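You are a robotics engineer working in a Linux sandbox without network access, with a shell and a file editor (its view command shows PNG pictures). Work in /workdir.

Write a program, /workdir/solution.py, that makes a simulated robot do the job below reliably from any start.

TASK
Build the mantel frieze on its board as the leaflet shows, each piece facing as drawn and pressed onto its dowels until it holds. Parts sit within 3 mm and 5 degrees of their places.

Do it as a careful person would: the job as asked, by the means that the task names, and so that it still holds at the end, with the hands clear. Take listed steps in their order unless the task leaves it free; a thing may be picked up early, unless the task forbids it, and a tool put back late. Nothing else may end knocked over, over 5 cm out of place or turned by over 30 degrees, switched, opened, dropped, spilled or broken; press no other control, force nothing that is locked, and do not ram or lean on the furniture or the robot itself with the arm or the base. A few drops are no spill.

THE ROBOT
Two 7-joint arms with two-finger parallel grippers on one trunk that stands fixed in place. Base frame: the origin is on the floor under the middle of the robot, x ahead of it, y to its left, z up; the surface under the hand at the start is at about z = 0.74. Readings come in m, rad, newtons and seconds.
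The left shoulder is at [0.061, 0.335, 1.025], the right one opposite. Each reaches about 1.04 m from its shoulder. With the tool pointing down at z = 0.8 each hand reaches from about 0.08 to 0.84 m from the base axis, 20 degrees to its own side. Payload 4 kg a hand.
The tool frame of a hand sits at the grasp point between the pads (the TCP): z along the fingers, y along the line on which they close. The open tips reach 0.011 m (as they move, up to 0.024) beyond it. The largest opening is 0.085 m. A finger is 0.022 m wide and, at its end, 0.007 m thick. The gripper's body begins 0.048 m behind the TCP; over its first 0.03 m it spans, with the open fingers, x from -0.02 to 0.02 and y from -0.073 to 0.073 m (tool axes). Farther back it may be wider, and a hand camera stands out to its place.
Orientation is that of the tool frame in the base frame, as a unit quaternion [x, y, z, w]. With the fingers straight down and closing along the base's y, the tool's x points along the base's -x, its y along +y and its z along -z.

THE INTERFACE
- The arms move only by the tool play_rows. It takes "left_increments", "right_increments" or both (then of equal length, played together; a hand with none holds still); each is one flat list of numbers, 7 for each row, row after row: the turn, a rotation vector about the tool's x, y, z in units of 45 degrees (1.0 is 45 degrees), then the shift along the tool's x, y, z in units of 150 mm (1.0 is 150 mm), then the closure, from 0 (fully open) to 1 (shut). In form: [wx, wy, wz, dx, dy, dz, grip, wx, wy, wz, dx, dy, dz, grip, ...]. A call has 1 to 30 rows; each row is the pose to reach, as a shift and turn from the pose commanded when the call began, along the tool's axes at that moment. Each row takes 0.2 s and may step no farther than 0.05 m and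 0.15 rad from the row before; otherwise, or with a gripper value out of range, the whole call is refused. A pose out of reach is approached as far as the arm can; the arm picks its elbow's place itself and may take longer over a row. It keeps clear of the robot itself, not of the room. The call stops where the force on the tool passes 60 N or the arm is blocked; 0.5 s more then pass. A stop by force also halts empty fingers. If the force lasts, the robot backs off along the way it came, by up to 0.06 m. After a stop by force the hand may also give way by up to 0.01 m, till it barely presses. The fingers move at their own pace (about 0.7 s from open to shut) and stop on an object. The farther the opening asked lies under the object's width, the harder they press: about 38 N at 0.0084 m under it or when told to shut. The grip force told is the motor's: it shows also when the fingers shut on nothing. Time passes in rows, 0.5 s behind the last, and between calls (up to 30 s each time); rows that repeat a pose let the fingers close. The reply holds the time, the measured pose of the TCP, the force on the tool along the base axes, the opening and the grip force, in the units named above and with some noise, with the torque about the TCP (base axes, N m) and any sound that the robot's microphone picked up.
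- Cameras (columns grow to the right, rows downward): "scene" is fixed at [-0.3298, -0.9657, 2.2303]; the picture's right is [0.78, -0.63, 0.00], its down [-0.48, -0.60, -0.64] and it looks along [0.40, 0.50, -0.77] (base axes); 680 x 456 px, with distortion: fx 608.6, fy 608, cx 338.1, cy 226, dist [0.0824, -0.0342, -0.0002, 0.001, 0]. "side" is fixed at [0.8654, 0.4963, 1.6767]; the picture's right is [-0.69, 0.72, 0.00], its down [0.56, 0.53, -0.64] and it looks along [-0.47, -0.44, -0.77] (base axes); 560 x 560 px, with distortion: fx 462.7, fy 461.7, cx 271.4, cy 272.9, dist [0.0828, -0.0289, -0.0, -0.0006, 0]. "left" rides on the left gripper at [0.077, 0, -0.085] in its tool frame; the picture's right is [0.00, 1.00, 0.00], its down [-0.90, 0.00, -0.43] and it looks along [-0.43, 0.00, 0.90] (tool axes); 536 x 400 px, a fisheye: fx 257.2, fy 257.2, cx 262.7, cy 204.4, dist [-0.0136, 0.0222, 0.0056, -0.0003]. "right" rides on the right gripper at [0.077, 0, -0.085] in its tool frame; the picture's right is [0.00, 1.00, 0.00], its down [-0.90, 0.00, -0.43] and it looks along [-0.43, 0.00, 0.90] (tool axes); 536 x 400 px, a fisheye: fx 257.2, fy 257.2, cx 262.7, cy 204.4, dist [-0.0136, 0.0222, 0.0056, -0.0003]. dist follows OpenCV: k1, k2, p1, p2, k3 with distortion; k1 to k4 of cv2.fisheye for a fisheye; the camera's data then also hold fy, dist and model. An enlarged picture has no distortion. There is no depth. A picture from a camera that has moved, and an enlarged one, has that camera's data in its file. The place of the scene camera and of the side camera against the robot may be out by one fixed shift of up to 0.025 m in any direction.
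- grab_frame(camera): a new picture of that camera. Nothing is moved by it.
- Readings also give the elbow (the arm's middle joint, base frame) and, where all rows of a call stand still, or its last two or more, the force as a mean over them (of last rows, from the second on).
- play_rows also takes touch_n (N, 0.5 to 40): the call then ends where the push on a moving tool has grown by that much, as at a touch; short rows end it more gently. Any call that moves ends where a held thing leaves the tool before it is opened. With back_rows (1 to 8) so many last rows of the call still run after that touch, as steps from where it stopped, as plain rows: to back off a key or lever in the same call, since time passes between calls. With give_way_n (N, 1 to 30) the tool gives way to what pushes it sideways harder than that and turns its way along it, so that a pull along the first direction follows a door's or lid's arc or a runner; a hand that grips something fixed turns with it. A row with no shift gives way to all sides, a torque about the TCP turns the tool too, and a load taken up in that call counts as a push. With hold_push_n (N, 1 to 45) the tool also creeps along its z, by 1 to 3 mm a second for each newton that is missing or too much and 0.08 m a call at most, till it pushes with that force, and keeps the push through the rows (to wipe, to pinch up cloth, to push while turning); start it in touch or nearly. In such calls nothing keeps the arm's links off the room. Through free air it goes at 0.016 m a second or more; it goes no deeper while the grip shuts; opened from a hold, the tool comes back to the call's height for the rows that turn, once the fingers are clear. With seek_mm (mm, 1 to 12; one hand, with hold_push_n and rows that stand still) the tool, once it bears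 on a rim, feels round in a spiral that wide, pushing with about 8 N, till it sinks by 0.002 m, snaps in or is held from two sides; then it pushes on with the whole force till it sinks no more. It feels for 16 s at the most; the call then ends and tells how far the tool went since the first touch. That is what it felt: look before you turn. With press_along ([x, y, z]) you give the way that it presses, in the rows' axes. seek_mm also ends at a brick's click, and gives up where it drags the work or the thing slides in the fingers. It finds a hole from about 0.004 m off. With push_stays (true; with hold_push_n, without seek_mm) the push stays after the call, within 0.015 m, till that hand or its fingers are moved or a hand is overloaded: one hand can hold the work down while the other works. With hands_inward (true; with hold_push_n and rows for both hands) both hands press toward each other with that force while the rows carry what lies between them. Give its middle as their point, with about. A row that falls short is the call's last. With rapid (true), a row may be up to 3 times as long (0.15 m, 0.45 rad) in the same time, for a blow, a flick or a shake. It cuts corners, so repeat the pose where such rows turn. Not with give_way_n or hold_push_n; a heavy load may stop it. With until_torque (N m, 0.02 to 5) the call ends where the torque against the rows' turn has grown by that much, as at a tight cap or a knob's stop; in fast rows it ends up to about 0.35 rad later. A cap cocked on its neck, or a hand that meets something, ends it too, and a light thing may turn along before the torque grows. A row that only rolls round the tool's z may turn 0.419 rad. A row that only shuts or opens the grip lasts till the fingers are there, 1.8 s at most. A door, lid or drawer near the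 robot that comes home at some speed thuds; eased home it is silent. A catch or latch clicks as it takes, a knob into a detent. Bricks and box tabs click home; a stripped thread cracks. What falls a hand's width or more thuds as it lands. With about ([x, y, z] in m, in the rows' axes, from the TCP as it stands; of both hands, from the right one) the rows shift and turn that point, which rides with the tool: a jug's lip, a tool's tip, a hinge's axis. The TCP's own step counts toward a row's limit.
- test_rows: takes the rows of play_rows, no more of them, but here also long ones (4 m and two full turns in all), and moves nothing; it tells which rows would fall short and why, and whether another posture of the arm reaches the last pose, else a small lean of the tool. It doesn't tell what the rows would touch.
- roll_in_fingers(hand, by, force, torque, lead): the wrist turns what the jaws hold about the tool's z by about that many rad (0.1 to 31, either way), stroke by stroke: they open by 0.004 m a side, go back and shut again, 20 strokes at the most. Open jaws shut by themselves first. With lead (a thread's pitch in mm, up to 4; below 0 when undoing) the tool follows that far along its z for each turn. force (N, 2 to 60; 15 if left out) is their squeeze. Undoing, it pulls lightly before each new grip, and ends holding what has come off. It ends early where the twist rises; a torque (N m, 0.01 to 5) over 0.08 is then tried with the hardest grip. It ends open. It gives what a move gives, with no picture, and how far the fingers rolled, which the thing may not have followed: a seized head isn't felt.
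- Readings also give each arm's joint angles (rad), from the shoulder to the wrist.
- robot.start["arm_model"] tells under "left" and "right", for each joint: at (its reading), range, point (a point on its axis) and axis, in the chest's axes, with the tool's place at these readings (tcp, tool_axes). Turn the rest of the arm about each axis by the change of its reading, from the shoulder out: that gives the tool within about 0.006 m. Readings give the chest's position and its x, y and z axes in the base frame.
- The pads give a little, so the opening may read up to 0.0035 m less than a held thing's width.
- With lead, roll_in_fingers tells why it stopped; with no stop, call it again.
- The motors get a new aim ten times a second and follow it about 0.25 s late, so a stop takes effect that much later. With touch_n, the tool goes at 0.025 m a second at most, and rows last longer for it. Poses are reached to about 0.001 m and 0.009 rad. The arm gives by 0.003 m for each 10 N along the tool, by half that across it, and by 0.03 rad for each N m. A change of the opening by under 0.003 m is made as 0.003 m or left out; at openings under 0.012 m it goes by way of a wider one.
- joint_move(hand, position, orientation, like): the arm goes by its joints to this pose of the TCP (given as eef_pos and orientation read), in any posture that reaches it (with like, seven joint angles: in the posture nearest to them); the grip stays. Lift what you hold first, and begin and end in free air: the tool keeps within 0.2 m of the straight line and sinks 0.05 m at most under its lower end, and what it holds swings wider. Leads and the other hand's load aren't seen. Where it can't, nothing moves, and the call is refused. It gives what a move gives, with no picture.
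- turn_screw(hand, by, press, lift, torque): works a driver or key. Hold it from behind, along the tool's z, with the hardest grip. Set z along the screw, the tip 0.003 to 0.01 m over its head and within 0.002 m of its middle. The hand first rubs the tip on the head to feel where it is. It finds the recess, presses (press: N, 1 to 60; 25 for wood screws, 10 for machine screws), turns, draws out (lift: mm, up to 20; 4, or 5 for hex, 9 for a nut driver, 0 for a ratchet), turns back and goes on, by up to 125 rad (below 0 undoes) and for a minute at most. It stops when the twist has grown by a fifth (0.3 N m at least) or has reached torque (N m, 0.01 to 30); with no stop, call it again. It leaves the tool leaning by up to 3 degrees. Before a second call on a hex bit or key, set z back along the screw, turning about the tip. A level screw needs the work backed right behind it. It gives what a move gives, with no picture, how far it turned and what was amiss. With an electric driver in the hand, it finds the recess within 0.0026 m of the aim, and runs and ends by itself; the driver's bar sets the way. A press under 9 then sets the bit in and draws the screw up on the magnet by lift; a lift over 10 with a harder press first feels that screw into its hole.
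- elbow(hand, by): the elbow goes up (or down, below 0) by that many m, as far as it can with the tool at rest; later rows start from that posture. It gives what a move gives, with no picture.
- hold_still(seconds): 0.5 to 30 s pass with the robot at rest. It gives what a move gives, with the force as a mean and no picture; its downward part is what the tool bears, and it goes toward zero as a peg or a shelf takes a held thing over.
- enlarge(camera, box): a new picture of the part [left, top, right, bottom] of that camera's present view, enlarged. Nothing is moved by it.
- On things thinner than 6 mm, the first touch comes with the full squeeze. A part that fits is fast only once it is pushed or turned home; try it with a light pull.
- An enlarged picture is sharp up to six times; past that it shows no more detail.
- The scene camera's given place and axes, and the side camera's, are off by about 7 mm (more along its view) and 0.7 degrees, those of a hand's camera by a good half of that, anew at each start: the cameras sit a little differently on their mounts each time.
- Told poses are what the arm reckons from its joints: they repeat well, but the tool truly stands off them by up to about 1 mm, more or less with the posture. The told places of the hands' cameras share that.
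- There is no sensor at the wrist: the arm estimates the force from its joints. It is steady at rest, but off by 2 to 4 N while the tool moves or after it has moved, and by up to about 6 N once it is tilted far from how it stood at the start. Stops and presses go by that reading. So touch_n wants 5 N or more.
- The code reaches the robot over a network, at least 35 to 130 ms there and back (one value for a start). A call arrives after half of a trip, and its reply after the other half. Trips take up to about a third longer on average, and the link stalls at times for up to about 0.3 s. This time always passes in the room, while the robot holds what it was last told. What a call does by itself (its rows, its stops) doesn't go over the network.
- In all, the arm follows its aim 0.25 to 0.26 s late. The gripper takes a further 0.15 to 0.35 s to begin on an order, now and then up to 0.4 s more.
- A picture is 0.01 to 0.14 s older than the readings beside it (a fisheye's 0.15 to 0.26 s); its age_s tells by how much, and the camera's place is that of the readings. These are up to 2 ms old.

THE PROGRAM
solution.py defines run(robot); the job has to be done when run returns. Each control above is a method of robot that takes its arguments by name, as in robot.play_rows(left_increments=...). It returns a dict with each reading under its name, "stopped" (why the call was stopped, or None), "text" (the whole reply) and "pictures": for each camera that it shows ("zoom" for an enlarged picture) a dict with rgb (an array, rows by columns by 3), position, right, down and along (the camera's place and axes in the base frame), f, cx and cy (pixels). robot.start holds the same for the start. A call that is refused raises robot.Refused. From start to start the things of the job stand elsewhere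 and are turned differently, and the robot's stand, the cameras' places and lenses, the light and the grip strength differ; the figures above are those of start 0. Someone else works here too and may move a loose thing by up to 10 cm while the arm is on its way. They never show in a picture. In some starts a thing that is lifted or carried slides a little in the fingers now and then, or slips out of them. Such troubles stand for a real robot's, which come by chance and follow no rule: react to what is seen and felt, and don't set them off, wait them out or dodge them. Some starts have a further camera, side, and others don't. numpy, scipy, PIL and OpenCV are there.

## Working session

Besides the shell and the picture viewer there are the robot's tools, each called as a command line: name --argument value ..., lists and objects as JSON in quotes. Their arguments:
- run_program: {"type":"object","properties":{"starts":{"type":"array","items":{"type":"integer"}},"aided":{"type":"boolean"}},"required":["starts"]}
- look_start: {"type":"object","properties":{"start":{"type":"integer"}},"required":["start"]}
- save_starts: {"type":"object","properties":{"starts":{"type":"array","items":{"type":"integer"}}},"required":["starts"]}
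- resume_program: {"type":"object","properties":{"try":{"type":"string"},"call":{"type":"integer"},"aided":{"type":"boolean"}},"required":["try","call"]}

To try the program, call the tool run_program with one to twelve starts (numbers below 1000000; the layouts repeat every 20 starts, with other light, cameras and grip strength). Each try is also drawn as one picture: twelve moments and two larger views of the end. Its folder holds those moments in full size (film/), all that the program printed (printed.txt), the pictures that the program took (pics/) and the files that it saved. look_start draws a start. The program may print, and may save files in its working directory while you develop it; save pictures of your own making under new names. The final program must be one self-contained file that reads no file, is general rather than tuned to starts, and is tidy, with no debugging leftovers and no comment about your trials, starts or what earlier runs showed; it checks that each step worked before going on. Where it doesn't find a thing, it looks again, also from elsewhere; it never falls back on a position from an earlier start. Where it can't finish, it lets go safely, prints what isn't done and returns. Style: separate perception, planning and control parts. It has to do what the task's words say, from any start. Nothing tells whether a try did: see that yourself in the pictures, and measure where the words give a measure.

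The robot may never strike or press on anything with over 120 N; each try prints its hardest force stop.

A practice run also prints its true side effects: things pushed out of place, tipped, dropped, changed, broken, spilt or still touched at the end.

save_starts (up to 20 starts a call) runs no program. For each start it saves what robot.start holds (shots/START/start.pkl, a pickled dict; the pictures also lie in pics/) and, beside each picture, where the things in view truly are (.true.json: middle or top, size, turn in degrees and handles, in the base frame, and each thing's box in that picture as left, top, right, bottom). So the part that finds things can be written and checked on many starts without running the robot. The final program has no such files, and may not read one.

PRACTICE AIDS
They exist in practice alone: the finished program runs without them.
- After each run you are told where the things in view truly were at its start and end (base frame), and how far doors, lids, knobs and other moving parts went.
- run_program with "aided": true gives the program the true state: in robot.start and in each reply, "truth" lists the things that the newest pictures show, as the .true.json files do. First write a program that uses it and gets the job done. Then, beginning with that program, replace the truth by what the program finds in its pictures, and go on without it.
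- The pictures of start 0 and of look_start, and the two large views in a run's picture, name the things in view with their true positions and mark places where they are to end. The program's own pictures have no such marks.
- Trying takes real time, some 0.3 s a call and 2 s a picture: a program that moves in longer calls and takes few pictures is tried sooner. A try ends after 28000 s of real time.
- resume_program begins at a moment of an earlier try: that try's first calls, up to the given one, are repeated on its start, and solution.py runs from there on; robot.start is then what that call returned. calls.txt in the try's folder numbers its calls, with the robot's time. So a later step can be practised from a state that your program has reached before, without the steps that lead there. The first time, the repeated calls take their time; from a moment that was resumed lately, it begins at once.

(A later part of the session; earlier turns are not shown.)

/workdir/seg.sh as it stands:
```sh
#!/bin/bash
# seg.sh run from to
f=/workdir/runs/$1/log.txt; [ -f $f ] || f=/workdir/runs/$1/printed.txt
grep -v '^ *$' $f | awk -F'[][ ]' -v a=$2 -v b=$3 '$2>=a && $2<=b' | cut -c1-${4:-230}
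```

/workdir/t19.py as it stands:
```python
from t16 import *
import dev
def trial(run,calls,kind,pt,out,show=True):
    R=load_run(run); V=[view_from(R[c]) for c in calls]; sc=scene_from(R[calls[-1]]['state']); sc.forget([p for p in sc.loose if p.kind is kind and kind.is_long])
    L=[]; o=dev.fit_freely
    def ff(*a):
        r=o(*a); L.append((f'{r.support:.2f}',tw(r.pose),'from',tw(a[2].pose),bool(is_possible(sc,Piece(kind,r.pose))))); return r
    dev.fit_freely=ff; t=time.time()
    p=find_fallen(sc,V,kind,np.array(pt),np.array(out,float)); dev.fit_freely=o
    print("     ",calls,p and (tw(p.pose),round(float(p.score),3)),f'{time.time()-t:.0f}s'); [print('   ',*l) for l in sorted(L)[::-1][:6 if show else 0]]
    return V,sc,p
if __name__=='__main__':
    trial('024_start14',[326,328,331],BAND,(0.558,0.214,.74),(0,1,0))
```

```bash
cd /workdir; for f in $(grep -l "slipped out" runs/*/log.txt); do r=$(basename $(dirname $f)); grep -n "SETBACK the .* slipped" $f | while IFS=: read n rest; do echo "== $r $rest"; head -n $n $f | grep -E "MOVE|HANDOVER|ASIDE" | tail -1 | cut -c1-130; head -n $n $f | grep -E "refresh" | tail -1 | cut -c1-90;  head -n $n $f | tail -3 | head -2 | cut -c1-120; tail -n +$n $f | grep -E "refresh|SEARCH" | head -1 | cut -c1-120; done; done 2>/dev/null | head -150
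```

```text
== 028_start31 [353 691s 326] SETBACK the toothed strip slipped out of the fingers
[345 673s 319] MOVE toothed strip right w48 tilt 0/0 to [ 0.544 -0.06   0.758] slot q [0.019 1.049 0.017]
[345 673s 318] refresh [0, 0, 1, 3, 0, 4, 1] toot0(0.649,-0.371,176) 0.14
[352 688s 324]   picked w48.1 [-0.3  0.7 -0.2]
[353 691s 326]    ! stopped in row 12 (right hand): the held thing left the tool; the commanded pose is now the measured
[360 702s 332] refresh [0, 0, 1, 3, 0, 4, 1] toot0(0.623,-0.301,-141) 0.20
== 030_start37 [337 682s 355] SETBACK the toothed strip slipped out of the fingers
[330 669s 350] MOVE toothed strip right w48 tilt 0/0 to [0.595 0.011 0.758] slot q [-0.29   0.585 -0.438]
[330 669s 349] refresh [0, 0, 0, 5, 1, 3, 1] toot0(0.603,-0.326,80) 0.21
[333 676s 353] track True 0.88 0.1 -0.4 0.1 0.0 -0.0 -0.0
[337 682s 355]    ! stopped in row 3 (right hand): the held thing left the tool; the commanded pose is now the measured 
[344 691s 362] refresh [0, 0, 0, 5, 1, 3, 1] toot0(0.604,-0.325,80) 0.23
== 031_start46 [252 550s 312] SETBACK the rosette slipped out of the fingers
[243 528s 304] MOVE rosette left w42 tilt 10/10 to [ 0.702 -0.001  0.759] slot q [0.187 0.761 0.483]
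[243 528s 304] refresh [0, 2, 2, 4, 0, 4, 1] rose0(0.547,0.466,-153) 0.46
[251 547s 310]   picked w40.7 [-1.8 -2.8 -2.2]
[252 550s 312]    ! stopped in row 10 (left hand): the held thing left the tool; the commanded pose is now the measured 
[259 560s 320] refresh [0, 2, 2, 4, 0, 4, 1] rose0(0.577,0.288,31) 0.35
== 031_start47 [244 497s 303] SETBACK the rosette slipped out of the fingers
[234 471s 292] MOVE rosette right w42 tilt 10/10 to [ 0.503 -0.121  0.758] slot q [-1.557  0.543 -1.196]
[234 471s 292] refresh [0, 1, 1, 4, 1, 4, 1] rose0(0.287,0.344,-150) 0.47
[243 493s 301]   picked w40.8 [ 0.6  0.4 -1.5]
[244 497s 303]    ! stopped in row 18 (right hand): the held thing left the tool; the commanded pose is now the measured
[259 536s 319] refresh [0, 0, 1, 4, 1, 4, 1] 
== 031_start47 [617 1220s 707] SETBACK the tall block slipped out of the fingers
[609 1200s 697] MOVE tall block right w48 tilt 50/40 to [ 0.734 -0.311  0.74 ] stage q [-0.36   1.098 -0.703]
[609 1200s 695] refresh [0, 0, 0, 0, 0, 2, 1] tall1(0.713,-0.309,-109) 0.12
[615 1213s 703]   picked w48.0 [ 2.   1.5 -2.4]
[617 1220s 707]    ! stopped in row 8 (right hand): the held thing left the tool; the commanded pose is now the measured
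[624 1232s 716] refresh [0, 0, 0, 0, 0, 2, 1] tall1(0.791,-0.286,17) 0.18
== 031_start47 [689 1369s 798] SETBACK the tall block slipped out of the fingers
[680 1346s 788] MOVE tall block right w48 tilt 50/40 to [ 0.359 -0.281  0.74 ] stage q [0.04  0.478 0.421]
[680 1346s 786] refresh [0, 0, 0, 0, 0, 1, 1] tall1(0.349,-0.487,-36) 0.12
[687 1362s 794]   picked w48.0 [ 0.7  1.2 -2.4]
[689 1369s 798]    ! stopped in row 11 (right hand): the held thing left the tool; the commanded pose is now the measure
[699 1394s 811] refresh [0, 0, 0, 0, 0, 1, 1] tall0(0.345,-0.293,-57) 0.11
== 032_start61 [61 179s 199] SETBACK the grooved block slipped out of the fingers
[53 162s 192] MOVE grooved block left w48 tilt 0/0 to [0.602 0.28  0.758] slot q [-0.471  0.913 -0.604]
[53 162s 191] refresh [4, 3, 1, 4, 1, 4, 1] groo0(0.551,0.392,-0) 0.56
[60 177s 198]   picked w47.9 [ 0.8  1.1 -1.9]
[61 179s 199]    ! stopped in row 9 (left hand): the held thing left the tool; the commanded pose is now the measured on
[69 191s 208] refresh [3, 3, 1, 4, 1, 4, 1] 
== 032_start61 [168 387s 349] SETBACK the grooved block slipped out of the fingers
[161 375s 345] MOVE grooved block left w48 tilt 0/0 to [ 0.602 -0.08   0.758] slot q [-0.129  1.077  1.031]
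[161 375s 345] refresh [1, 3, 1, 4, 1, 4, 1] groo0(0.502,0.646,-1) 0.58
[167 385s 349]   picked w47.9 [-0.4  1.3 -1.7]
[168 387s 349]    ! stopped in row 5 (left hand): the held thing left the tool; the commanded pose is now the measured o
[179 418s 363] refresh [1, 3, 1, 4, 1, 4, 1] groo0(0.503,0.647,-4) 0.61
== 032_start61 [202 472s 386] SETBACK the grooved block slipped out of the fingers
[195 461s 382] MOVE grooved block left w48 tilt 0/0 to [ 0.602 -0.08   0.758] slot q [-0.112  0.833  0.77 ]
[195 461s 382] refresh [1, 3, 1, 4, 1, 4, 1] groo0(0.448,0.658,0) 0.49
[201 471s 386]   picked w46.5 [ 0.9  0.9 -0.5]
[202 472s 386]    ! stopped in row 1 (left hand): the held thing left the tool; the commanded pose is now the measured o
[214 505s 400] refresh [1, 3, 1, 4, 1, 4, 1] groo0(0.447,0.656,-4) 0.54
== 032_start64 [95 250s 237] SETBACK the grooved block slipped out of the fingers
[88 236s 232] MOVE grooved block left w48 tilt 0/0 to [0.551 0.06  0.758] slot q [0.262 0.84  0.955]
[88 236s 232] refresh [3, 3, 1, 4, 1, 4, 1] groo0(0.462,0.497,-119) 0.57
[91 243s 235] track True 0.83 0.3 0.1 -0.1 0.0 -0.1 0.0
[95 250s 237]    ! stopped in row 3 (left hand): the held thing left the tool; the commanded pose is now the measured on
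[103 262s 246] refresh [3, 3, 1, 4, 1, 4, 1] groo0(0.458,0.498,-119) 0.52
== 032_start64 [306 600s 418] SETBACK the dark band slipped out of the fingers
[296 578s 409] MOVE dark band left w14 tilt 0/0 to [ 0.509 -0.     0.758] slot q [-0.67   0.288  0.157]
[292 563s 403] refresh [0, 0, 1, 4, 1, 4, 1] dark0(0.307,0.012,-177) 0.85
[305 599s 417]   picked w14.1 [ 0.4  0.1 -0.9]
[306 600s 418]    ! stopped in row 5 (left hand): the held thing left the tool; the commanded pose is now the measured o
[312 615s 425] refresh [0, 0, 1, 4, 1, 4, 1] dark0(0.308,0.012,-177) 0.86
== 032_start64 [612 1168s 765] SETBACK the tall block slipped out of the fingers
[603 1147s 754] MOVE tall block right w48 tilt 0/0 to [ 0.611 -0.18   0.758] slot q [-0.602  0.321 -0.353]
[603 1147s 753] refresh [0, 0, 0, 0, 0, 3, 1] tall0(0.438,-0.371,-120) 0.11
[610 1162s 761]   picked w48.0 [-0.2  1.3  1.3]
[612 1168s 765]    ! stopped in row 5 (right hand): the held thing left the tool; the commanded pose is now the measured
[619 1179s 777] refresh [0, 0, 0, 0, 0, 3, 1] tall1(0.517,-0.258,-132) 0.14
== 032_start65 [281 570s 401] SETBACK the dark band slipped out of the fingers
[271 546s 391] MOVE dark band right w14 tilt 8/7 to [ 0.51  -0.001  0.758] slot q [-1.03   0.311 -0.323]
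[268 538s 387] refresh [0, 0, 1, 4, 1, 4, 1] dark0(0.333,-0.017,-180) 0.83
[280 567s 400]   picked w14.0 [ 0.7  0.2 -0.7]
[281 570s 401]    ! stopped in row 8 (right hand): the held thing left the tool; the commanded pose is now the measured 
[287 584s 408] refresh [0, 0, 0, 4, 1, 4, 1] 
== 032_start70 [445 886s 576] SETBACK the toothed strip slipped out of the fingers
[437 869s 567] MOVE toothed strip right w48 tilt 20/20 to [ 0.717 -0.478  0.74 ] stage q [-0.138  1.143 -0.717]
[437 869s 567] refresh [0, 0, 0, 1, 1, 4, 1] toot0(0.835,-0.316,-175) 0.14
[443 881s 572]   picked w48.1 [ 1.  -0.1 -3.3]
[445 886s 576]    ! stopped in row 4 (right hand): the held thing left the tool; the commanded pose is now the measured 
[452 897s 586] refresh [0, 0, 0, 1, 1, 4, 1] toot1(0.717,-0.500,54) 0.16
== 032_start70 [687 1350s 928] SETBACK the tall block slipped out of the fingers
[680 1336s 921] MOVE tall block right w48 tilt 10/10 to [0.711 0.01  0.758] slot q [0.106 0.997 0.117]
[680 1336s 919] refresh [0, 0, 0, 0, 0, 2, 1] tall0(0.657,-0.379,60) 0.12
[686 1347s 926]   picked w48.1 [ 1.8 -0.1 -3.1]
[687 1350s 928]    ! stopped in row 12 (right hand): the held thing left the tool; the commanded pose is now the measure
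[694 1361s 936] refresh [0, 0, 0, 0, 0, 2, 1] tall1(0.660,-0.317,-81) 0.14
== 032_start71 [63 193s 199] SETBACK the grooved block slipped out of the fingers
[55 174s 191] MOVE grooved block left w48 tilt 0/0 to [0.602 0.18  0.758] slot q [-0.311  0.806 -0.607]
[55 174s 190] refresh [4, 3, 1, 4, 1, 4, 1] groo0(0.491,0.285,-152) 0.58
[62 190s 198]   picked w47.9 [ 1.2  0.1 -3.6]
[63 193s 199]    ! stopped in row 9 (left hand): the held thing left the tool; the commanded pose is now the measured on
[71 205s 211] refresh [4, 3, 1, 4, 1, 4, 1] groo0(0.507,0.271,-180) 0.48
== 032_start71 [81 226s 224] SETBACK the grooved block slipped out of the fingers
[73 209s 216] MOVE grooved block left w48 tilt 0/0 to [0.602 0.18  0.758] slot q [0.81  0.702 0.728]
[73 209s 215] refresh [4, 3, 1, 4, 1, 4, 1] groo0(0.507,0.271,-180) 0.47
[80 222s 222]   picked w47.9 [ 0.4  3.4 -3.6]
[81 226s 224]    ! stopped in row 20 (left hand): the held thing left the tool; the commanded pose is now the measured o
[88 236s 232] refresh [4, 3, 1, 4, 1, 4, 1] groo0(0.564,0.234,76) 0.23
== 036_start65 [282 574s 168] SETBACK the dark band slipped out of the fingers
[271 549s 159] MOVE dark band right w14 tilt 8/7 to [ 0.51  -0.001  0.758] slot q [-1.033  0.309 -0.326]
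[268 540s 155] refresh [0, 0, 1, 4, 1, 4, 1] dark0(0.333,-0.017,-180) 0.84
[280 571s 166]   picked w14.0 [ 1.7 -0.7 -0.8]
[282 574s 168]    ! stopped in row 8 (right hand): the held thing left the tool; the commanded pose is now the measured 
[288 590s 174] refresh [0, 0, 1, 4, 1, 4, 1] dark0(0.342,-0.014,-179) 0.65
== 038_start73 [94 248s 190] SETBACK the grooved block slipped out of the fingers
[85 225s 177] MOVE grooved block left w48 tilt 0/0 to [0.602 0.011 0.758] slot q [0.201 1.018 0.672]
[85 225s 177] refresh [3, 3, 2, 4, 0, 4, 1] 
[92 242s 185]   picked w47.9 [-0.9  0.3 -1.3]
[94 248s 190]    ! stopped in row 5 (left hand): the held thing left the tool; the commanded pose is now the measured on
[107 279s 209] refresh [2, 3, 2, 4, 0, 4, 1] 
== 038_start73 [162 406s 311] SETBACK the grooved block slipped out of the fingers
[155 393s 304] MOVE grooved block left w48 tilt 0/0 to [ 0.602 -0.11   0.758] slot q [-0.288  1.145 -0.576]
[155 393s 304] refresh [2, 3, 2, 4, 0, 4, 1] 
[158 399s 307] track True 0.74 0.2 -0.0 0.2 0.0 0.1 -0.0
[162 406s 311]    ! stopped in row 3 (left hand): the held thing left the tool; the commanded pose is now the measured o
[169 417s 321] refresh [2, 3, 2, 4, 0, 4, 1] groo0(0.728,0.305,-1) 0.47
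== 038_start79 [95 250s 189] SETBACK the grooved block slipped out of the fingers
[86 227s 177] MOVE grooved block left w48 tilt 0/0 to [0.551 0.16  0.758] slot q [0.272 0.667 1.031]
[86 227s 177] refresh [3, 3, 1, 4, 1, 4, 1] groo0(0.331,0.515,52) 0.59
[94 247s 187]   picked w48.1 [-0.1 -1.5 -0.3]
[95 250s 189]    ! stopped in row 8 (left hand): the held thing left the tool; the commanded pose is now the measured on
[104 271s 203] refresh [3, 3, 1, 4, 1, 4, 1] groo0(0.365,0.470,54) 0.62
== 038_start79 [639 1468s 1325] SETBACK the rounded moulding slipped out of the fingers
[632 1455s 1320] MOVE rounded moulding left w16 tilt 0/0 to [0.595 0.1   0.759] slot q [-0.325  0.714  0.686]
[630 1450s 1317] refresh [0, 0, 0, 0, 1, 4, 1] roun0(0.367,0.101,-0) 0.72
[635 1462s 1323] track True 0.96 0.1 -1.9 -0.5 0.1 -0.1 0.1
[639 1468s 1325]    ! stopped in row 3 (left hand): the held thing left the tool; the commanded pose is now the measured
[645 1483s 1332] refresh [0, 0, 0, 0, 1, 4, 1] roun0(0.368,0.101,-1) 0.48
```

```bash
cd /workdir; for r in 72 76 77; do n=$(grep "TEST DROP dark" runs/038_start$r/log.txt | head -1 | sed 's/^\[\([0-9]*\).*/\1/'); echo "== $r $n"; ./seg.sh 038_start$r $((n-22)) $((n+45)) 190 | head -24; done; cat t45.py; cat t16.py
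```

```text
== 72 307
[289 550s 417]    ! None snap
[290 551s 418]   push True left tilt 0 z0 796.8  797.8:-1,1,6 797.7:-4,4,13 797.5:-4,4,19 796.7:-5,6,24
[290 551s 418] == checkpoint dark band
[292 555s 422] refresh [0, 0, 1, 4, 1, 4, 1] dark0(0.311,0.024,178) 0.87
[296 570s 430] profile dark0(0.311,0.024,178) 0.87 share 1.00
[296 570s 430] holes 292 True dark0(0.311,0.024,178) 0.87 was dark0(0.311,0.024,178) 0.87
[296 570s 430] MOVE dark band left w14 tilt 0/0 to [0.51  0.    0.759] slot q [-0.264  0.689  0.133]
[300 582s 438] track True 0.56 0.5 -1.9 0.1 -0.1 0.0 0.2
[304 589s 440]   picked w13.9 [-0.3  0.3 -0.7]
[307 595s 445] SETBACK TEST DROP dark
[309 600s 449] refresh [2, 0, 0, 4, 1, 4, 1] groo2(0.340,0.021,-27) 0.20, groo2(0.400,-0.005,-27) 0.23
[321 630s 517]   window [0.6282 0.0191 0.7653] None
[321 630s 517] SEARCH [314, 319, 321] 2 (0.628, 0.019, 0.751) (1.0, 0.04, 0.0) -> None
[324 661s 527] SETBACK there is no pose to look from
[328 673s 535] refresh [2, 0, 0, 4, 1, 4, 1] groo2(0.339,0.022,-27) 0.21, groo3(0.407,-0.009,157) 0.18
[340 703s 602]   window [0.6282 0.0191 0.7653] None
[340 703s 602] SEARCH [333, 338, 340] 2 (0.628, 0.019, 0.751) (1.0, 0.04, 0.0) -> None
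[343 735s 610] SETBACK there is no pose to look from
[347 748s 616] refresh [2, 0, 0, 4, 1, 4, 1] groo2(0.340,0.021,-27) 0.22, groo3(0.406,-0.009,157) 0.18
== 76 306
[285 557s 410]    ! None snap
[286 558s 410]   push True left tilt 0 z0 794.8  795.6:-1,2,6 795.5:-2,2,13 795.3:-4,4,19 794.3:-5,4,24
[286 558s 410] == checkpoint dark band
[291 573s 419] refresh [0, 0, 1, 4, 1, 4, 1] dark0(0.376,0.109,178) 0.79
[295 586s 426] profile dark0(0.376,0.109,178) 0.79 share 1.00
[295 586s 426] holes 291 True dark0(0.376,0.109,178) 0.79 was dark0(0.376,0.109,178) 0.79
[295 586s 426] MOVE dark band right w14 tilt 0/0 to [0.558 0.1   0.758] slot q [-0.744  0.284  0.058]
[299 599s 433] track True 0.64 -0.2 1.9 -0.3 0.1 0.0 -0.1
[303 605s 437]   picked w14.0 [ 0.9  0.4 -1.4]
[306 613s 442] SETBACK TEST DROP dark
[311 625s 454] refresh [1, 0, 0, 4, 1, 4, 1] groo2(0.384,0.044,29) 0.18
[317 637s 520]   window [0.6407 0.2825 0.7643] 0.52 0.224 483.8 99.0 796.9 -41.3 26.6 116.9
[317 637s 520] SEARCH [313, 315, 317] 2 (0.641, 0.282, 0.75) (0.55, 0.83, 0.0) -> None
[333 711s 598]   window [ 0.4037 -0.0764  0.7643] 0.53 0.126 407.7 166.0 776.6 0.2 144.5 0.3
[333 711s 598] SEARCH [322, 328, 333] 2 (0.404, -0.076, 0.75) (-0.55, -0.83, -0.0) -> None
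[333 711s 598] == checkpoint dark band
== 77 286
[267 531s 394]    ! None snap
[268 532s 395]   push True left tilt 16 z0 797.5  798.8:-2,4,4 798.7:-3,5,10 798.5:-5,7,15 797.8:-6,8,19
[268 532s 395] == checkpoint dark band
[273 545s 404] refresh [0, 0, 2, 4, 0, 4, 1] dark0(0.417,-0.122,-5) 0.77
[275 550s 407] profile dark2(0.417,-0.122,175) 0.77 share 0.98
[275 550s 407] holes 273 True dark0(0.417,-0.122,-5) 0.77 was dark2(0.417,-0.122,175) 0.77
[275 550s 407] refresh [0, 0, 2, 4, 0, 4, 1] 
[275 550s 407] MOVE dark band left w14 tilt 0/0 to [ 0.609 -0.05   0.758] slot q [-0.574  0.288  0.279]
[279 564s 415] track True 0.68 1.1 1.8 -0.2 0.1 0.0 -0.1
[283 570s 419]   picked w14.0 [-1.4  0.9 -1.2]
[285 574s 423]    ! None thud, thud
[286 576s 424] SETBACK TEST DROP dark
[290 587s 432] refresh [0, 0, 1, 4, 0, 4, 1] 
[296 599s 466]   window [ 0.6965 -0.1651  0.7644] 0.29 0.063 472.1 -112.3 763.3 57.3 -58.8 75.6
[296 599s 466] SEARCH [292, 294, 296] 2 (0.696, -0.165, 0.75) (0.94, -0.33, 0.0) -> None
[303 633s 536]   window [ 0.2907 -0.0227  0.7644] 0.27 0.028 494.3 -112.9 789.4 55.6 18.6 -140.2
[303 633s 536] SEARCH [298, 301, 303] 2 (0.291, -0.023, 0.75) (-0.94, 0.33, -0.0) -> None
[303 633s 536] == checkpoint dark band
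[308 670s 555] refresh [0, 0, 0, 4, 1, 4, 1] roun0(0.468,0.014,-0) 0.54
[310 675s 559] profile roun0(0.468,0.014,-0) 0.54 share 1.00
[310 675s 559] refresh [0, 0, 0, 4, 1, 4, 1] 
from rv import *
def longest(scene,view,centre):
    m=EdgeMap(view,scene,np.r_[centre[:2],scene.table_height+0.025],0.42)
    e=(m.edges>0.4)&(scene.inside_table(m.grid.points)>0.012)
    lines=cv2.HoughLinesP(e.astype(np.uint8),1,0.3*DEG,70,None,0.25/m.CELL,0.05/m.CELL)
    return m,e,lines
ims=[]
for run,c in [('036_start65',460),('036_start65',498),('037_start65',517),('037_start65',540),('037_start65',561),('032_start65',287),('035_start65',401),('035_start65',429),('025_start15',358),('024_start14',324),('025_start15',395),('023_start9',504)]:
    R=load_run(run); c=max(k for k in R if k<=c); v=view_from(R[c]); sc=scene_from(R[c]['state'])
    sc.forget([p for p in sc.loose if p.kind is (MOULDING if '023' in run else BAND)])
    t=time.time(); m,e,lines=longest(sc,v,np.array([0.5,0]))
    im=(m.grid.lay(v,v.smooth)[...,::-1]*0.5).astype(np.uint8); im[e]=255
    if lines is not None:
        lines=lines.reshape(-1,4); L=np.hypot(*(lines[:,:2]-lines[:,2:]).T); l=lines[L.argmax()]
        cv2.line(im,tuple(map(int,l[:2])),tuple(map(int,l[2:])),(0,0,255),1); print(run,c,(L*1.5).round(),time.time()-t)
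    ims.append(im)
mont(ims,'v/a.png',4,0.8)
from rv import *
def setup(run,call):
    st=pickle.load(open(f'runs/{run}/state{call}.pkl','rb')); sc=scene_from(st)
    first=pickle.load(open(f'runs/{run}/start.pkl','rb')); arms=[Arm(n,first) for n in('left','right')]
    for a,d in zip(arms,st['arms']): a.__dict__.update(d)
    return sc,arms,Planner(sc,arms)
if __name__=='__main__':
    sc,arms,pl=setup('024_start16',496)
    p=[p for p in sc.loose if p.kind is TOOTHED and abs(p.middle[0]-0.491)<0.01][0]
    print(tw(p.pose),tw(sc.board))
    g=pl.grips[TOOTHED]; ob=sc.obstacles(p)
    free=pl._rate(g,[p.pose]).reshape(2,-1); tk=pl._takings(p,ob).min(0).reshape(2,-1)
    print(np.isfinite(free).sum(1),np.isfinite(tk).sum(1))
    for gi in np.flatnonzero(np.isfinite(free).any(0)):
        T=p.pose@g.poses[gi]; hb=hand_boxes(g.widths[gi],FINGER_SLACK)
        if tilt_of(T)<0.4 and T[1,1]>0: print(f'w{g.widths[gi]*1e3:.0f} {tilt_of(T)/DEG:.0f}',apply(T,(0,0,finger_reach(g.widths[gi]))).round(4),f'{g.costs[gi]:.1f}',tk[:,gi],round(Boxes([(np.eye(4),hb)]).gaps(T[None],ob,0.009)[0]*1e3,1))
```

```bash
cd /workdir; cat src/38_pieces.py; cat t43.py
```

```text
# ======================================================================================
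# Perception, part 4: loose pieces
# ======================================================================================

class WoodMap:
    """Where pictures show wood on the table: +1 in all of them, -1 not in one of them, 0 unseen."""

    CELL = 1.5 * MM

    def __init__(self, views, scene, low, high):
        self.views, self.scene = views, scene
        self.grid = Grid(low, high, self.CELL, scene.table_height + 3 * MM)
        on_table = scene.inside_table(self.grid.points) > 0.008
        blockers = scene.fixed_blockers()
        self.framed = np.any([self.grid.seen(view) for view in views], 0)
        self.seen = np.array([self.grid.seen(view, blockers) & on_table for view in views])
        wood = np.array([self.grid.lay(view, view.warmth) > 0.36 for view in views])
        self.field = np.where((self.seen & ~wood).any(0), -1, self.seen.any(0)).astype(np.float32)
        self.field[(self.field > 0) & ~grown(grown(self.field > 0, -1), 1)] = 0

    def views_of(self, point):
        column, row = np.clip(np.round((point[:2] - self.grid.low) / self.CELL).astype(int), 0,
                              np.subtract(self.grid.shape[::-1], 1))
        views = [view for view, seen in zip(self.views, self.seen) if seen[row, column]] or self.views
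        return sorted(views, key=lambda view: np.linalg.norm(view.eye[:2] - point[:2]))

    def outline(self, kind, place, views, origin=None, shape=None):
        """The cells that the piece covers in all of these views."""
        origin = self.grid.low if origin is None else origin
        solids = [kind.hull] if kind is not TOOTHED else kind.shape.solids
        common = np.ones(shape or self.grid.shape, bool)
        for view in views:
            mask = np.zeros(common.shape, np.uint8)
            for solid in solids:
                rays = apply(place, solid.corners) - view.eye
                points = view.eye + rays * (self.grid.height - view.eye[2]) / rays[:, 2:]
                fill(mask, (points[:, :2] - origin) / self.CELL)
            common &= mask > 0
        return common

    def compare(self, piece):
        """How much of the piece's outline is in view, how much of that is wood, and of its rim."""
        inside = self.outline(piece.kind, piece.pose, self.views_of(piece.middle))
        rim = grown(inside, 4) & ~grown(inside, 1)
        whole = piece.kind.cover(piece.pose) / self.CELL ** 2
        seen = (self.field[inside] != 0).sum()
        return (seen / max(inside.sum(), whole), (self.field[inside] > 0).sum() / max(seen, 1),
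                (self.field[rim] > 0).sum() / max(rim.sum(), 1))

    def lacks(self, piece):
        """Whether the pictures show bare table where the core of this piece should be."""
        core = grown(self.outline(piece.kind, piece.pose, self.views_of(piece.middle)), -2)
        seen = self.field[core & (self.field != 0)]
        return len(seen) * self.CELL ** 2 > 0.12 * piece.kind.cover(piece.pose) and np.mean(seen > 0) < 0.7

    def _cover(self, piece):
        return grown(self.outline(piece.kind, piece.pose, self.views_of(piece.middle)), 2)

    def explain(self, piece):
        self.field[self._cover(piece) & (self.field > 0)] = 0

    def is_convincing(self, piece):
        """A small piece that the pictures cut off might be the end of a strip."""
        if piece is None or piece.score < 0.02:
            return False
        return self.compare(piece)[0] > 0.6 if piece.kind.is_long else (
            self.compare(piece)[0] > 0.3 and self.framed[self._cover(piece)].mean() > 0.95)

    def guesses(self, blob):
        """Kinds and poses whose outlines suit this patch of wood, with their merits."""
        cells = np.argwhere(blob)[:, ::-1]
        middle = cells.mean(0).round().astype(int)
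        spread, axes = np.linalg.eigh(np.cov(cells.T))
        length, direction = np.sqrt(12 * spread[1]) * self.CELL, np.arctan2(*axes[::-1, 1])
        centre = np.r_[self.grid.position(middle), self.scene.table_height]
        views = self.views_of(centre)[:3]
        green = self.grid.lay(views[0], views[0].smooth[..., 1])
        around = grown(blob, 10) & (self.field < 0)
        is_dark = around.any() and np.percentile(green[blob], 70) < 0.95 * np.median(green[around])
        found = []
        for kind in LONG_KINDS if length > 0.16 else SMALL_KINDS:
            half = int((np.linalg.norm(kind.high - kind.low) / 2 + 0.025) / self.CELL)
            slack = np.minimum((cells.max(0) - cells.min(0)) // 2 + 2, 60 if kind.is_long else 30)
            size, origin = 2 * (half + slack) + 1, centre[:2] - half * self.CELL
            patch = cv2.getRectSubPix(np.pad(self.field, 1), tuple(map(int, size)), tuple(middle + 1.0))
            yaws = (direction - np.pi / 2 + np.add.outer([0, np.pi], np.arange(-3, 4) * 0.6 * DEG).ravel()
                    if kind.is_long else [0.0] if kind is ROSETTE else np.arange(0, 360, 12) * DEG)
            for rest in kind.rests:
                scored = []
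                for yaw in yaws:
                    place = shift(*centre) @ turn(EZ, yaw) @ rest
                    inside = self.outline(kind, place, views, origin, (2 * half + 1,) * 2)
                    pattern = (1.6 * inside - 0.6 * grown(inside, 3)).astype(np.float32)
                    _, merit, _, at = cv2.minMaxLoc(cv2.matchTemplate(patch, pattern, cv2.TM_CCORR))
                    scored.append((merit, yaw, shift(*(at - slack) * self.CELL) @ place))
                while scored:
                    merit, yaw, place = max(scored, key=lambda entry: entry[0])
                    found.append((merit * (1 if kind.is_dark == is_dark else 0.7), kind, place))
                    scored = [entry for entry in scored if abs(wrap(entry[1] - yaw)) > 50 * DEG]
        return sorted(found, key=lambda entry: -entry[0]), views

    def identify(self, blob, blockers):
        """The piece that explains a patch of wood best, or None."""
        guesses, views = self.guesses(blob)
        best = None
        for merit, kind, place in guesses[:16]:
            if merit < 0.6 * guesses[0][0]:
                break
            fit = fit_on_table(views, kind, place, blockers)
            piece = Piece(kind, kind.settled(fit.pose, self.scene.table_height))
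            _, wood, rim = self.compare(piece)
            piece.score = fit.evidence * (wood * (1 - rim) * merit / guesses[0][0]) ** 2
            if best is None or piece.score > best.score:
                best = piece
        return best

    def pieces(self):
        """Every piece that the map shows, apart from those already explained."""
        found = []
        while True:
            blob = largest_patch(self.field > 0)
            if blob.sum() * self.CELL ** 2 < 350 * MM ** 2:
                return found
            piece = self.identify(blob, [b for other in found for b in other.blockers()])
            left = (self.field > 0).sum()
            if self.is_convincing(piece):
                found.append(piece)
                self.explain(piece)
            if left - (self.field > 0).sum() < 30:
                self.field[blob] = 0


def match_end_face(view, kind, place, slides):
    """The share of a strip's nearer end face whose outline shows as an edge, at best among these
    slides; and the pose where it does."""
    end = np.sign(apply(inverse(place), view.eye)[1]) * kind.high[1]
    edges = kind.shape.edges[np.abs(kind.shape.edges[:, 1] - end) < 0.01 * MM]
    points = apply(place, edges[:, :3])
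    along = unit(view.project(apply(place, edges[:, :3] + edges[:, 3:6] * MM)) - view.project(points))
    across = along[:, ::-1] * (-1, 1) * 0.4 * MM * view.f / np.linalg.norm(points[0] - view.eye)
    pixels = view.project(points + slides[:, None])
    one, other = view.sample(pixels + across), view.sample(pixels - across)
    contrast = np.linalg.norm(one - other, axis=2) / (np.linalg.norm(one + other, axis=2) / 2 + 60)
    shares = np.minimum(contrast / 0.07, 1).mean(1)
    return shares.max(), shift(*slides[shares.argmax()]) @ place


def read_profile(piece, end_view, views, height):
    """Tell from its end face which strip this is, how it lies and which way it faces.
    Returns the share of that face's outline that the picture bears out."""
    lengthwise = np.arctan2(piece.pose[1, 1], piece.pose[0, 1])
    lying = shift(*piece.middle[:2], height) @ turn(EZ, lengthwise - np.pi / 2)
    slides = Grid((-6 * MM, -12 * MM), (6 * MM, 12 * MM), 0.4 * MM, 0).points.reshape(-1, 3) @ lying[:3, :3].T
    readings = [(*match_end_face(end_view, kind, lying @ turn(EZ, yaw) @ rest, slides), kind)
                for kind in LONG_KINDS for yaw in (0, np.pi) for rest in kind.rests]
    share, place, piece.kind = max(readings, key=lambda reading: reading[0])
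    piece.pose = piece.kind.settled(fit_on_table(views, piece.kind, place).pose, height)
    return share


def read_holes(scene, view, piece):
    """The band looks the same rolled half over, but for its holes.  Roll its pose to suit the face that
    the picture shows; False if the picture cannot tell."""
    kind, shades = piece.kind, []
    rolled = piece.pose @ shift(*kind.middle) @ turn(EY, np.pi) @ shift(*-kind.middle)
    facing, averted = sorted((piece.pose, rolled), key=lambda place: apply(inverse(place), view.eye)[2])
    blockers = scene.fixed_blockers() + scene.blockers(scene.near(piece, 0.08))
    for hole in kind.holes * MM:
        spots = Grid(hole - (2 * MM, 5 * MM), hole + (2 * MM, 5 * MM), 0.5 * MM, 0).points.reshape(-1, 3)
        lines = apply(facing, spots + np.array([0, -7, 7])[:, None, None] * MM * EY)
        is_square = unit(lines[0, 0] - view.eye) @ facing[:3, 2] > 0.45
        if is_square and view.shows(lines.reshape(-1, 3), blockers=blockers).all():
            here, *beside = view.sample(view.project(lines), view.smooth[..., 1]) + 5
            shades.append((here / np.min(beside, 0)).min())
    if shades:
        piece.pose = facing if min(shades) < 0.75 else averted
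    return bool(shades)


def fit_on_table(views, kind, guess, blockers=(), error=4 * MM):
    """Fit a piece that rests on the table."""
    middle = apply(guess, kind.middle)
    scale = min(np.linalg.norm(view.eye - middle) / view.f for view in views)
    reach = int(np.clip(1.3 * error / scale, 4, 26))
    spread = [error, error, 0.7 * MM, 0.004, 0.004, error / kind.high[1]]
    reaches = [r for r in (reach, 2 * reach // 3, reach // 3) if r > 3] + [3, 3]
    return fit_shape(views, kind.shape, guess, spread, reaches, shift(*middle), blockers, 500)


from t19 import *
for run,calls,k,pt,out in [('036_start65',[464,466,468],2,(0.324,0.033,0.74),(-0.8,-0.59,0)),
 ('032_start65',[289,293,295],2,(0.444,-0.223,0.74),(0,-1,0)),('032_start65',[389,391,393],2,(0.377,0.203,0.74),(-0.01,1,0)),
 ('035_start65',[336,338,340],2,(0.386,-0.243,0.74),(0.01,-1,0)),('035_start65',[367,372,374],2,(0.38,0.202,0.74),(-0.01,1,0)),('035_start65',[433,435,437],2,(0.38,0.202,0.74),(-0.01,1,0)),
 ('035_start65',[419,421,424],2,(0.5,0.214,0.74),(0,1,0)),
 ('024_start14',[326,328,331],2,(0.558,0.214,0.74),(0,1,0)),('025_start15',[360,362,364],2,(0.555,-0.265,0.74),(0,-1,0)),('025_start15',[397,399,401],2,(0.513,-0.265,0.74),(0,-1,0)),
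 ('023_start9',[506,508,510],4,(0.377,0.281,0.74),(-0.01,1,0))]:
    print(run,end=''); trial(run,calls,LEAFLET_ORDER[k],pt,out,False); sys.stdout.flush()
```

```bash
cd /workdir; cp -r src src_bak4; cat src/00_head.py src/10_geometry.py; cat sub.py; cat dev.py
```

```text
"""Builds the mantel frieze on its board.

The hand cameras survey the table and are calibrated on the board's dowels.  Then, in the
leaflet's order, each piece is identified from close by, picked up (by way of a new grip or the
other hand if need be), sighted over its dowels, slid onto them and pressed until it snaps home.
After a setback the hands are emptied, the piece is looked for, and the work goes on.

Parts: geometry; the kit and the scene; perception; planning; control; the job.
"""

import itertools

import cv2
import numpy as np
from numpy.lib.stride_tricks import sliding_window_view
from scipy.optimize import least_squares
from scipy.spatial import ConvexHull
from scipy.spatial.transform import Rotation


# ======================================================================================
# Geometry: poses are 4 x 4 matrices, lengths are in metres
# ======================================================================================

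MM = 0.001
DEG = np.pi / 180
EX, EY, EZ = np.eye(3)


def pose(rotation=np.eye(3), position=(0, 0, 0)):
    out = np.eye(4)
    out[:3, :3], out[:3, 3] = rotation, position
    return out


def shift(x=0.0, y=0.0, z=0.0):
    return pose(position=(x, y, z))


def turn(axis, angle):
    return pose(cv2.Rodrigues(np.asarray(axis, float) * angle)[0])


def inverse(a):
    return pose(a[:3, :3].T, -a[:3, :3].T @ a[:3, 3])


def apply(a, points):
    return np.asarray(points) @ a[:3, :3].T + a[:3, 3]


def unit(v):
    return v / (np.linalg.norm(v, axis=-1, keepdims=True) + 1e-12)


def rotation_vector(a):
    return Rotation.from_matrix(a[:3, :3]).as_rotvec()


def from_twist(twist):
    """Pose from a shift (first three) and a rotation vector (last three)."""
    return pose(cv2.Rodrigues(np.asarray(twist[3:], float))[0], twist[:3])


def to_twist(a):
    return np.r_[a[:3, 3], rotation_vector(a)]


def heading(a):
    """Turn of a frame's x axis about the vertical."""
    return np.arctan2(a[1, 0], a[0, 0])


def wrap(angle):
    return (angle + np.pi) % (2 * np.pi) - np.pi


def turn_between(start, poses):
    return np.arccos(np.clip(((poses[..., :3, :3] * start[:3, :3]).sum((-1, -2)) - 1) / 2, -1, 1))


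def tipped_onto(down):
    """The least turn that makes this direction point down."""
    down = unit(np.asarray(down, float))
    axis = np.cross(down, -EZ)
    return turn(unit(axis) if np.linalg.norm(axis) > 1e-6 else EY, np.arccos(-down[2]))


class Convex:
    """Convex solid given by its corner points."""

    def __init__(self, corners):
        hull = ConvexHull(corners)
        self.corners, planes = hull.points[hull.vertices], hull.equations
        self.planes = planes[np.unique(planes.round(5) + 0.0, axis=0, return_index=True)[1]]

    def distance(self, points):
        """Lower bound of the distance to the solid, negative inside."""
        return (points @ self.planes[:, :3].T + self.planes[:, 3]).max(-1)

    def hides(self, eye, points, margin=0.0):
        """Which points cannot be seen from the eye; the solid is grown by the margin."""
        at_eye = self.planes[:, :3] @ eye + self.planes[:, 3] - margin
        rate = (points - eye) @ self.planes[:, :3].T
        rate[np.abs(rate) < 1e-12] = 1e-12
        crossing = -at_eye / rate
        enter = np.where(rate < 0, crossing, 0.0).max(1)
        leave = np.where(rate > 0, crossing, 1.0).min(1)
        return enter < leave


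def box_corners(low, high):
    return np.array(list(itertools.product(*zip(low, high))), float)


class Boxes:
    """Oriented boxes, each given by a frame and its (low, high) corners in that frame."""

    def __init__(self, groups):
        frames = np.array([frame for frame, bounds in groups for _ in bounds])
        bounds = np.concatenate([np.reshape(bounds, (-1, 2, 3)) for _, bounds in groups])
        self.axes, self.halves = frames[:, :3, :3], (bounds[:, 1] - bounds[:, 0]) / 2
        self.middles = frames[:, :3, 3] + np.einsum("nij,nj->ni", self.axes, bounds.mean(1))

    def lowest(self, frames):
        """Height of the lowest corner, with the boxes carried by each of these frames."""
        up = frames[:, 2, :3]
        depths = (np.abs(np.einsum("fi,nij->fnj", up, self.axes)) * self.halves).sum(2)
        return frames[:, 2, 3] + (up @ self.middles.T - depths).min(1)

    def gaps(self, frames, others, limit):
        """Clearance (up to the limit) from the other boxes, with these carried by each frame."""
        middles = np.einsum("fij,nj->fni", frames[:, :3, :3], self.middles) + frames[:, None, :3, 3]
        radii = np.linalg.norm(self.halves, axis=1) + limit
        out = np.full(len(frames), float(limit))
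        for middle, axes, half in zip(others.middles, others.axes, others.halves):
            local = (middles - middle) @ axes
            f, n = np.nonzero(np.square(np.maximum(np.abs(local) - half, 0)).sum(2) < radii ** 2)
            own = np.swapaxes(axes.T @ frames[f, :3, :3] @ self.axes[n], 1, 2)
            crossed = np.cross(own[:, :, None], np.eye(3)).reshape(-1, 9, 3)
            lines = np.concatenate([np.broadcast_to(np.eye(3), own.shape), own, unit(crossed)], 1)
            apart = (np.abs(np.einsum("pli,pi->pl", lines, local[f, n])) - np.abs(lines) @ half
                     - (np.abs(lines @ np.swapaxes(own, 1, 2)) * self.halves[n, None]).sum(2))
            apart[np.square(lines).sum(2) < 0.5] = -1
            np.minimum.at(out, f, apart.max(1))
        return out


class Shape:
    """Rigid body made of convex solids, with points sampled along the edges a camera can see."""

    SPACING = 1.2 * MM
    CREASE = 24 * DEG

    def __init__(self):
        self.solids = []
        self.corners = np.zeros((0, 3))
        self.edges = np.zeros((0, 13))      # point, direction, two face normals, is a crease

    def add_edge(self, a, b, normal1, normal2, crease=None, spacing=SPACING):
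        count = max(1, int(round(np.linalg.norm(b - a) / spacing)))
        along = (np.arange(count)[:, None] + 0.5) / count
        if crease is None:
            crease = normal1 @ normal2 < np.cos(self.CREASE)
        rest = np.tile(np.r_[unit(b - a), normal1, normal2, crease], (count, 1))
        self.edges = np.vstack([self.edges, np.c_[a + along * (b - a), rest]])

    def add_loft(self, rings, caps=(True, True), solid=True, spacing=SPACING):
        """Surface through rings of points that run anticlockwise about the first-to-last axis."""
        rings = np.asarray(rings, float)
        following = np.roll(rings, -1, 1)
        faces = unit(np.cross(following[:-1] - rings[1:], following[1:] - rings[:-1]))
        axis = unit(np.cross(rings[0], following[0]).sum(0))
        levels, count = rings.shape[:2]
        for k, i in itertools.product(range(levels), range(count)):
            if k < levels - 1:
                self.add_edge(rings[k, i], rings[k + 1, i], faces[k, i - 1], faces[k, i], None, spacing)
            if (k > 0 or caps[0]) and (k < levels - 1 or caps[1]):
                below = faces[k - 1, i] if k > 0 else -axis
                above = faces[k, i] if k < levels - 1 else axis
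                self.add_edge(rings[k, i], following[k, i], below, above, None, spacing)
        self.corners = np.vstack([self.corners, *rings])
        if solid:
            self.solids.append(Convex(np.vstack(rings)))

    def thinned(self, point, radius, count):
        """A copy with only about so many edge points, all near a point that becomes its origin."""
        shape = Shape()
        shape.solids = [Convex(solid.corners - point) for solid in self.solids]
        edges = self.edges[np.linalg.norm(self.edges[:, :3] - point, axis=1) < radius]
        shape.edges = edges[::max(1, (edges[:, 12] > 0).sum() // count)] - np.r_[point, np.zeros(10)]
        return shape

    def visible_edges(self, eye):
        """Edge points and directions seen from the eye (all in the shape's own frame)."""
        points = self.edges[:, :3]
        sight = eye - points
        front1 = (sight * self.edges[:, 6:9]).sum(1) > 0
        front2 = (sight * self.edges[:, 9:12]).sum(1) > 0
        edges = self.edges[(front1 != front2) | (front1 & (self.edges[:, 12] > 0))]
        for solid in self.solids:
            edges = edges[~solid.hides(eye, edges[:, :3], -0.1 * MM)]
        return edges[:, :3], edges[:, 3:6]


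def circle(radius, count=24):
    angles = np.arange(count) * 2 * np.pi / count
    return radius * np.c_[np.cos(angles), np.sin(angles)]


def ring(outline, axis, level):
    """A plane outline (mm) as points in space, at the given level (mm) along axis 0, 1 or 2."""
    points = np.c_[np.full(len(outline), level), np.asarray(outline, float)]
    return np.roll(points, axis, 1) * MM


def sub(f,*pairs):
    s=open(f).read()
    for a,b in zip(pairs[::2],pairs[1::2]):
        assert a in s,(f,a)
        s=s.replace(a,b)
    open(f,'w').write(s)
def between(f,a,b):
    s=open(f).read(); i=s.index(a); return s[i:s.index(b,i)] if b else s[i:]
import glob,pickle,sys,time
def load(upto='99'):
    return ''.join(open(f).read() for f in sorted(glob.glob('/workdir/src/*.py')) if f.split('/')[-1][:2]<=upto)
exec(compile(load(),'built','exec'))
np.set_printoptions(precision=4,suppress=True,linewidth=170)
from mont import mont
def draw(view,items,scale=1,text=''):
    im=cv2.resize(view.rgb[...,::-1],None,fx=scale,fy=scale,interpolation=cv2.INTER_CUBIC)
    for k,(shape,place) in enumerate(items):
        p,_=shape.visible_edges(apply(inverse(place),view.eye)); p=apply(place,p); p=p[view.shows(p)]
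        for q in (view.project(p)+0.5)*scale-0.5:
            cv2.circle(im,(int(q[0]*16),int(q[1]*16)),10,[(0,255,0),(255,0,255),(0,255,255)][k%3],-1,cv2.LINE_AA,4)
    cv2.putText(im,text,(5,18),0,0.55,(0,0,255),2)
    return im
```

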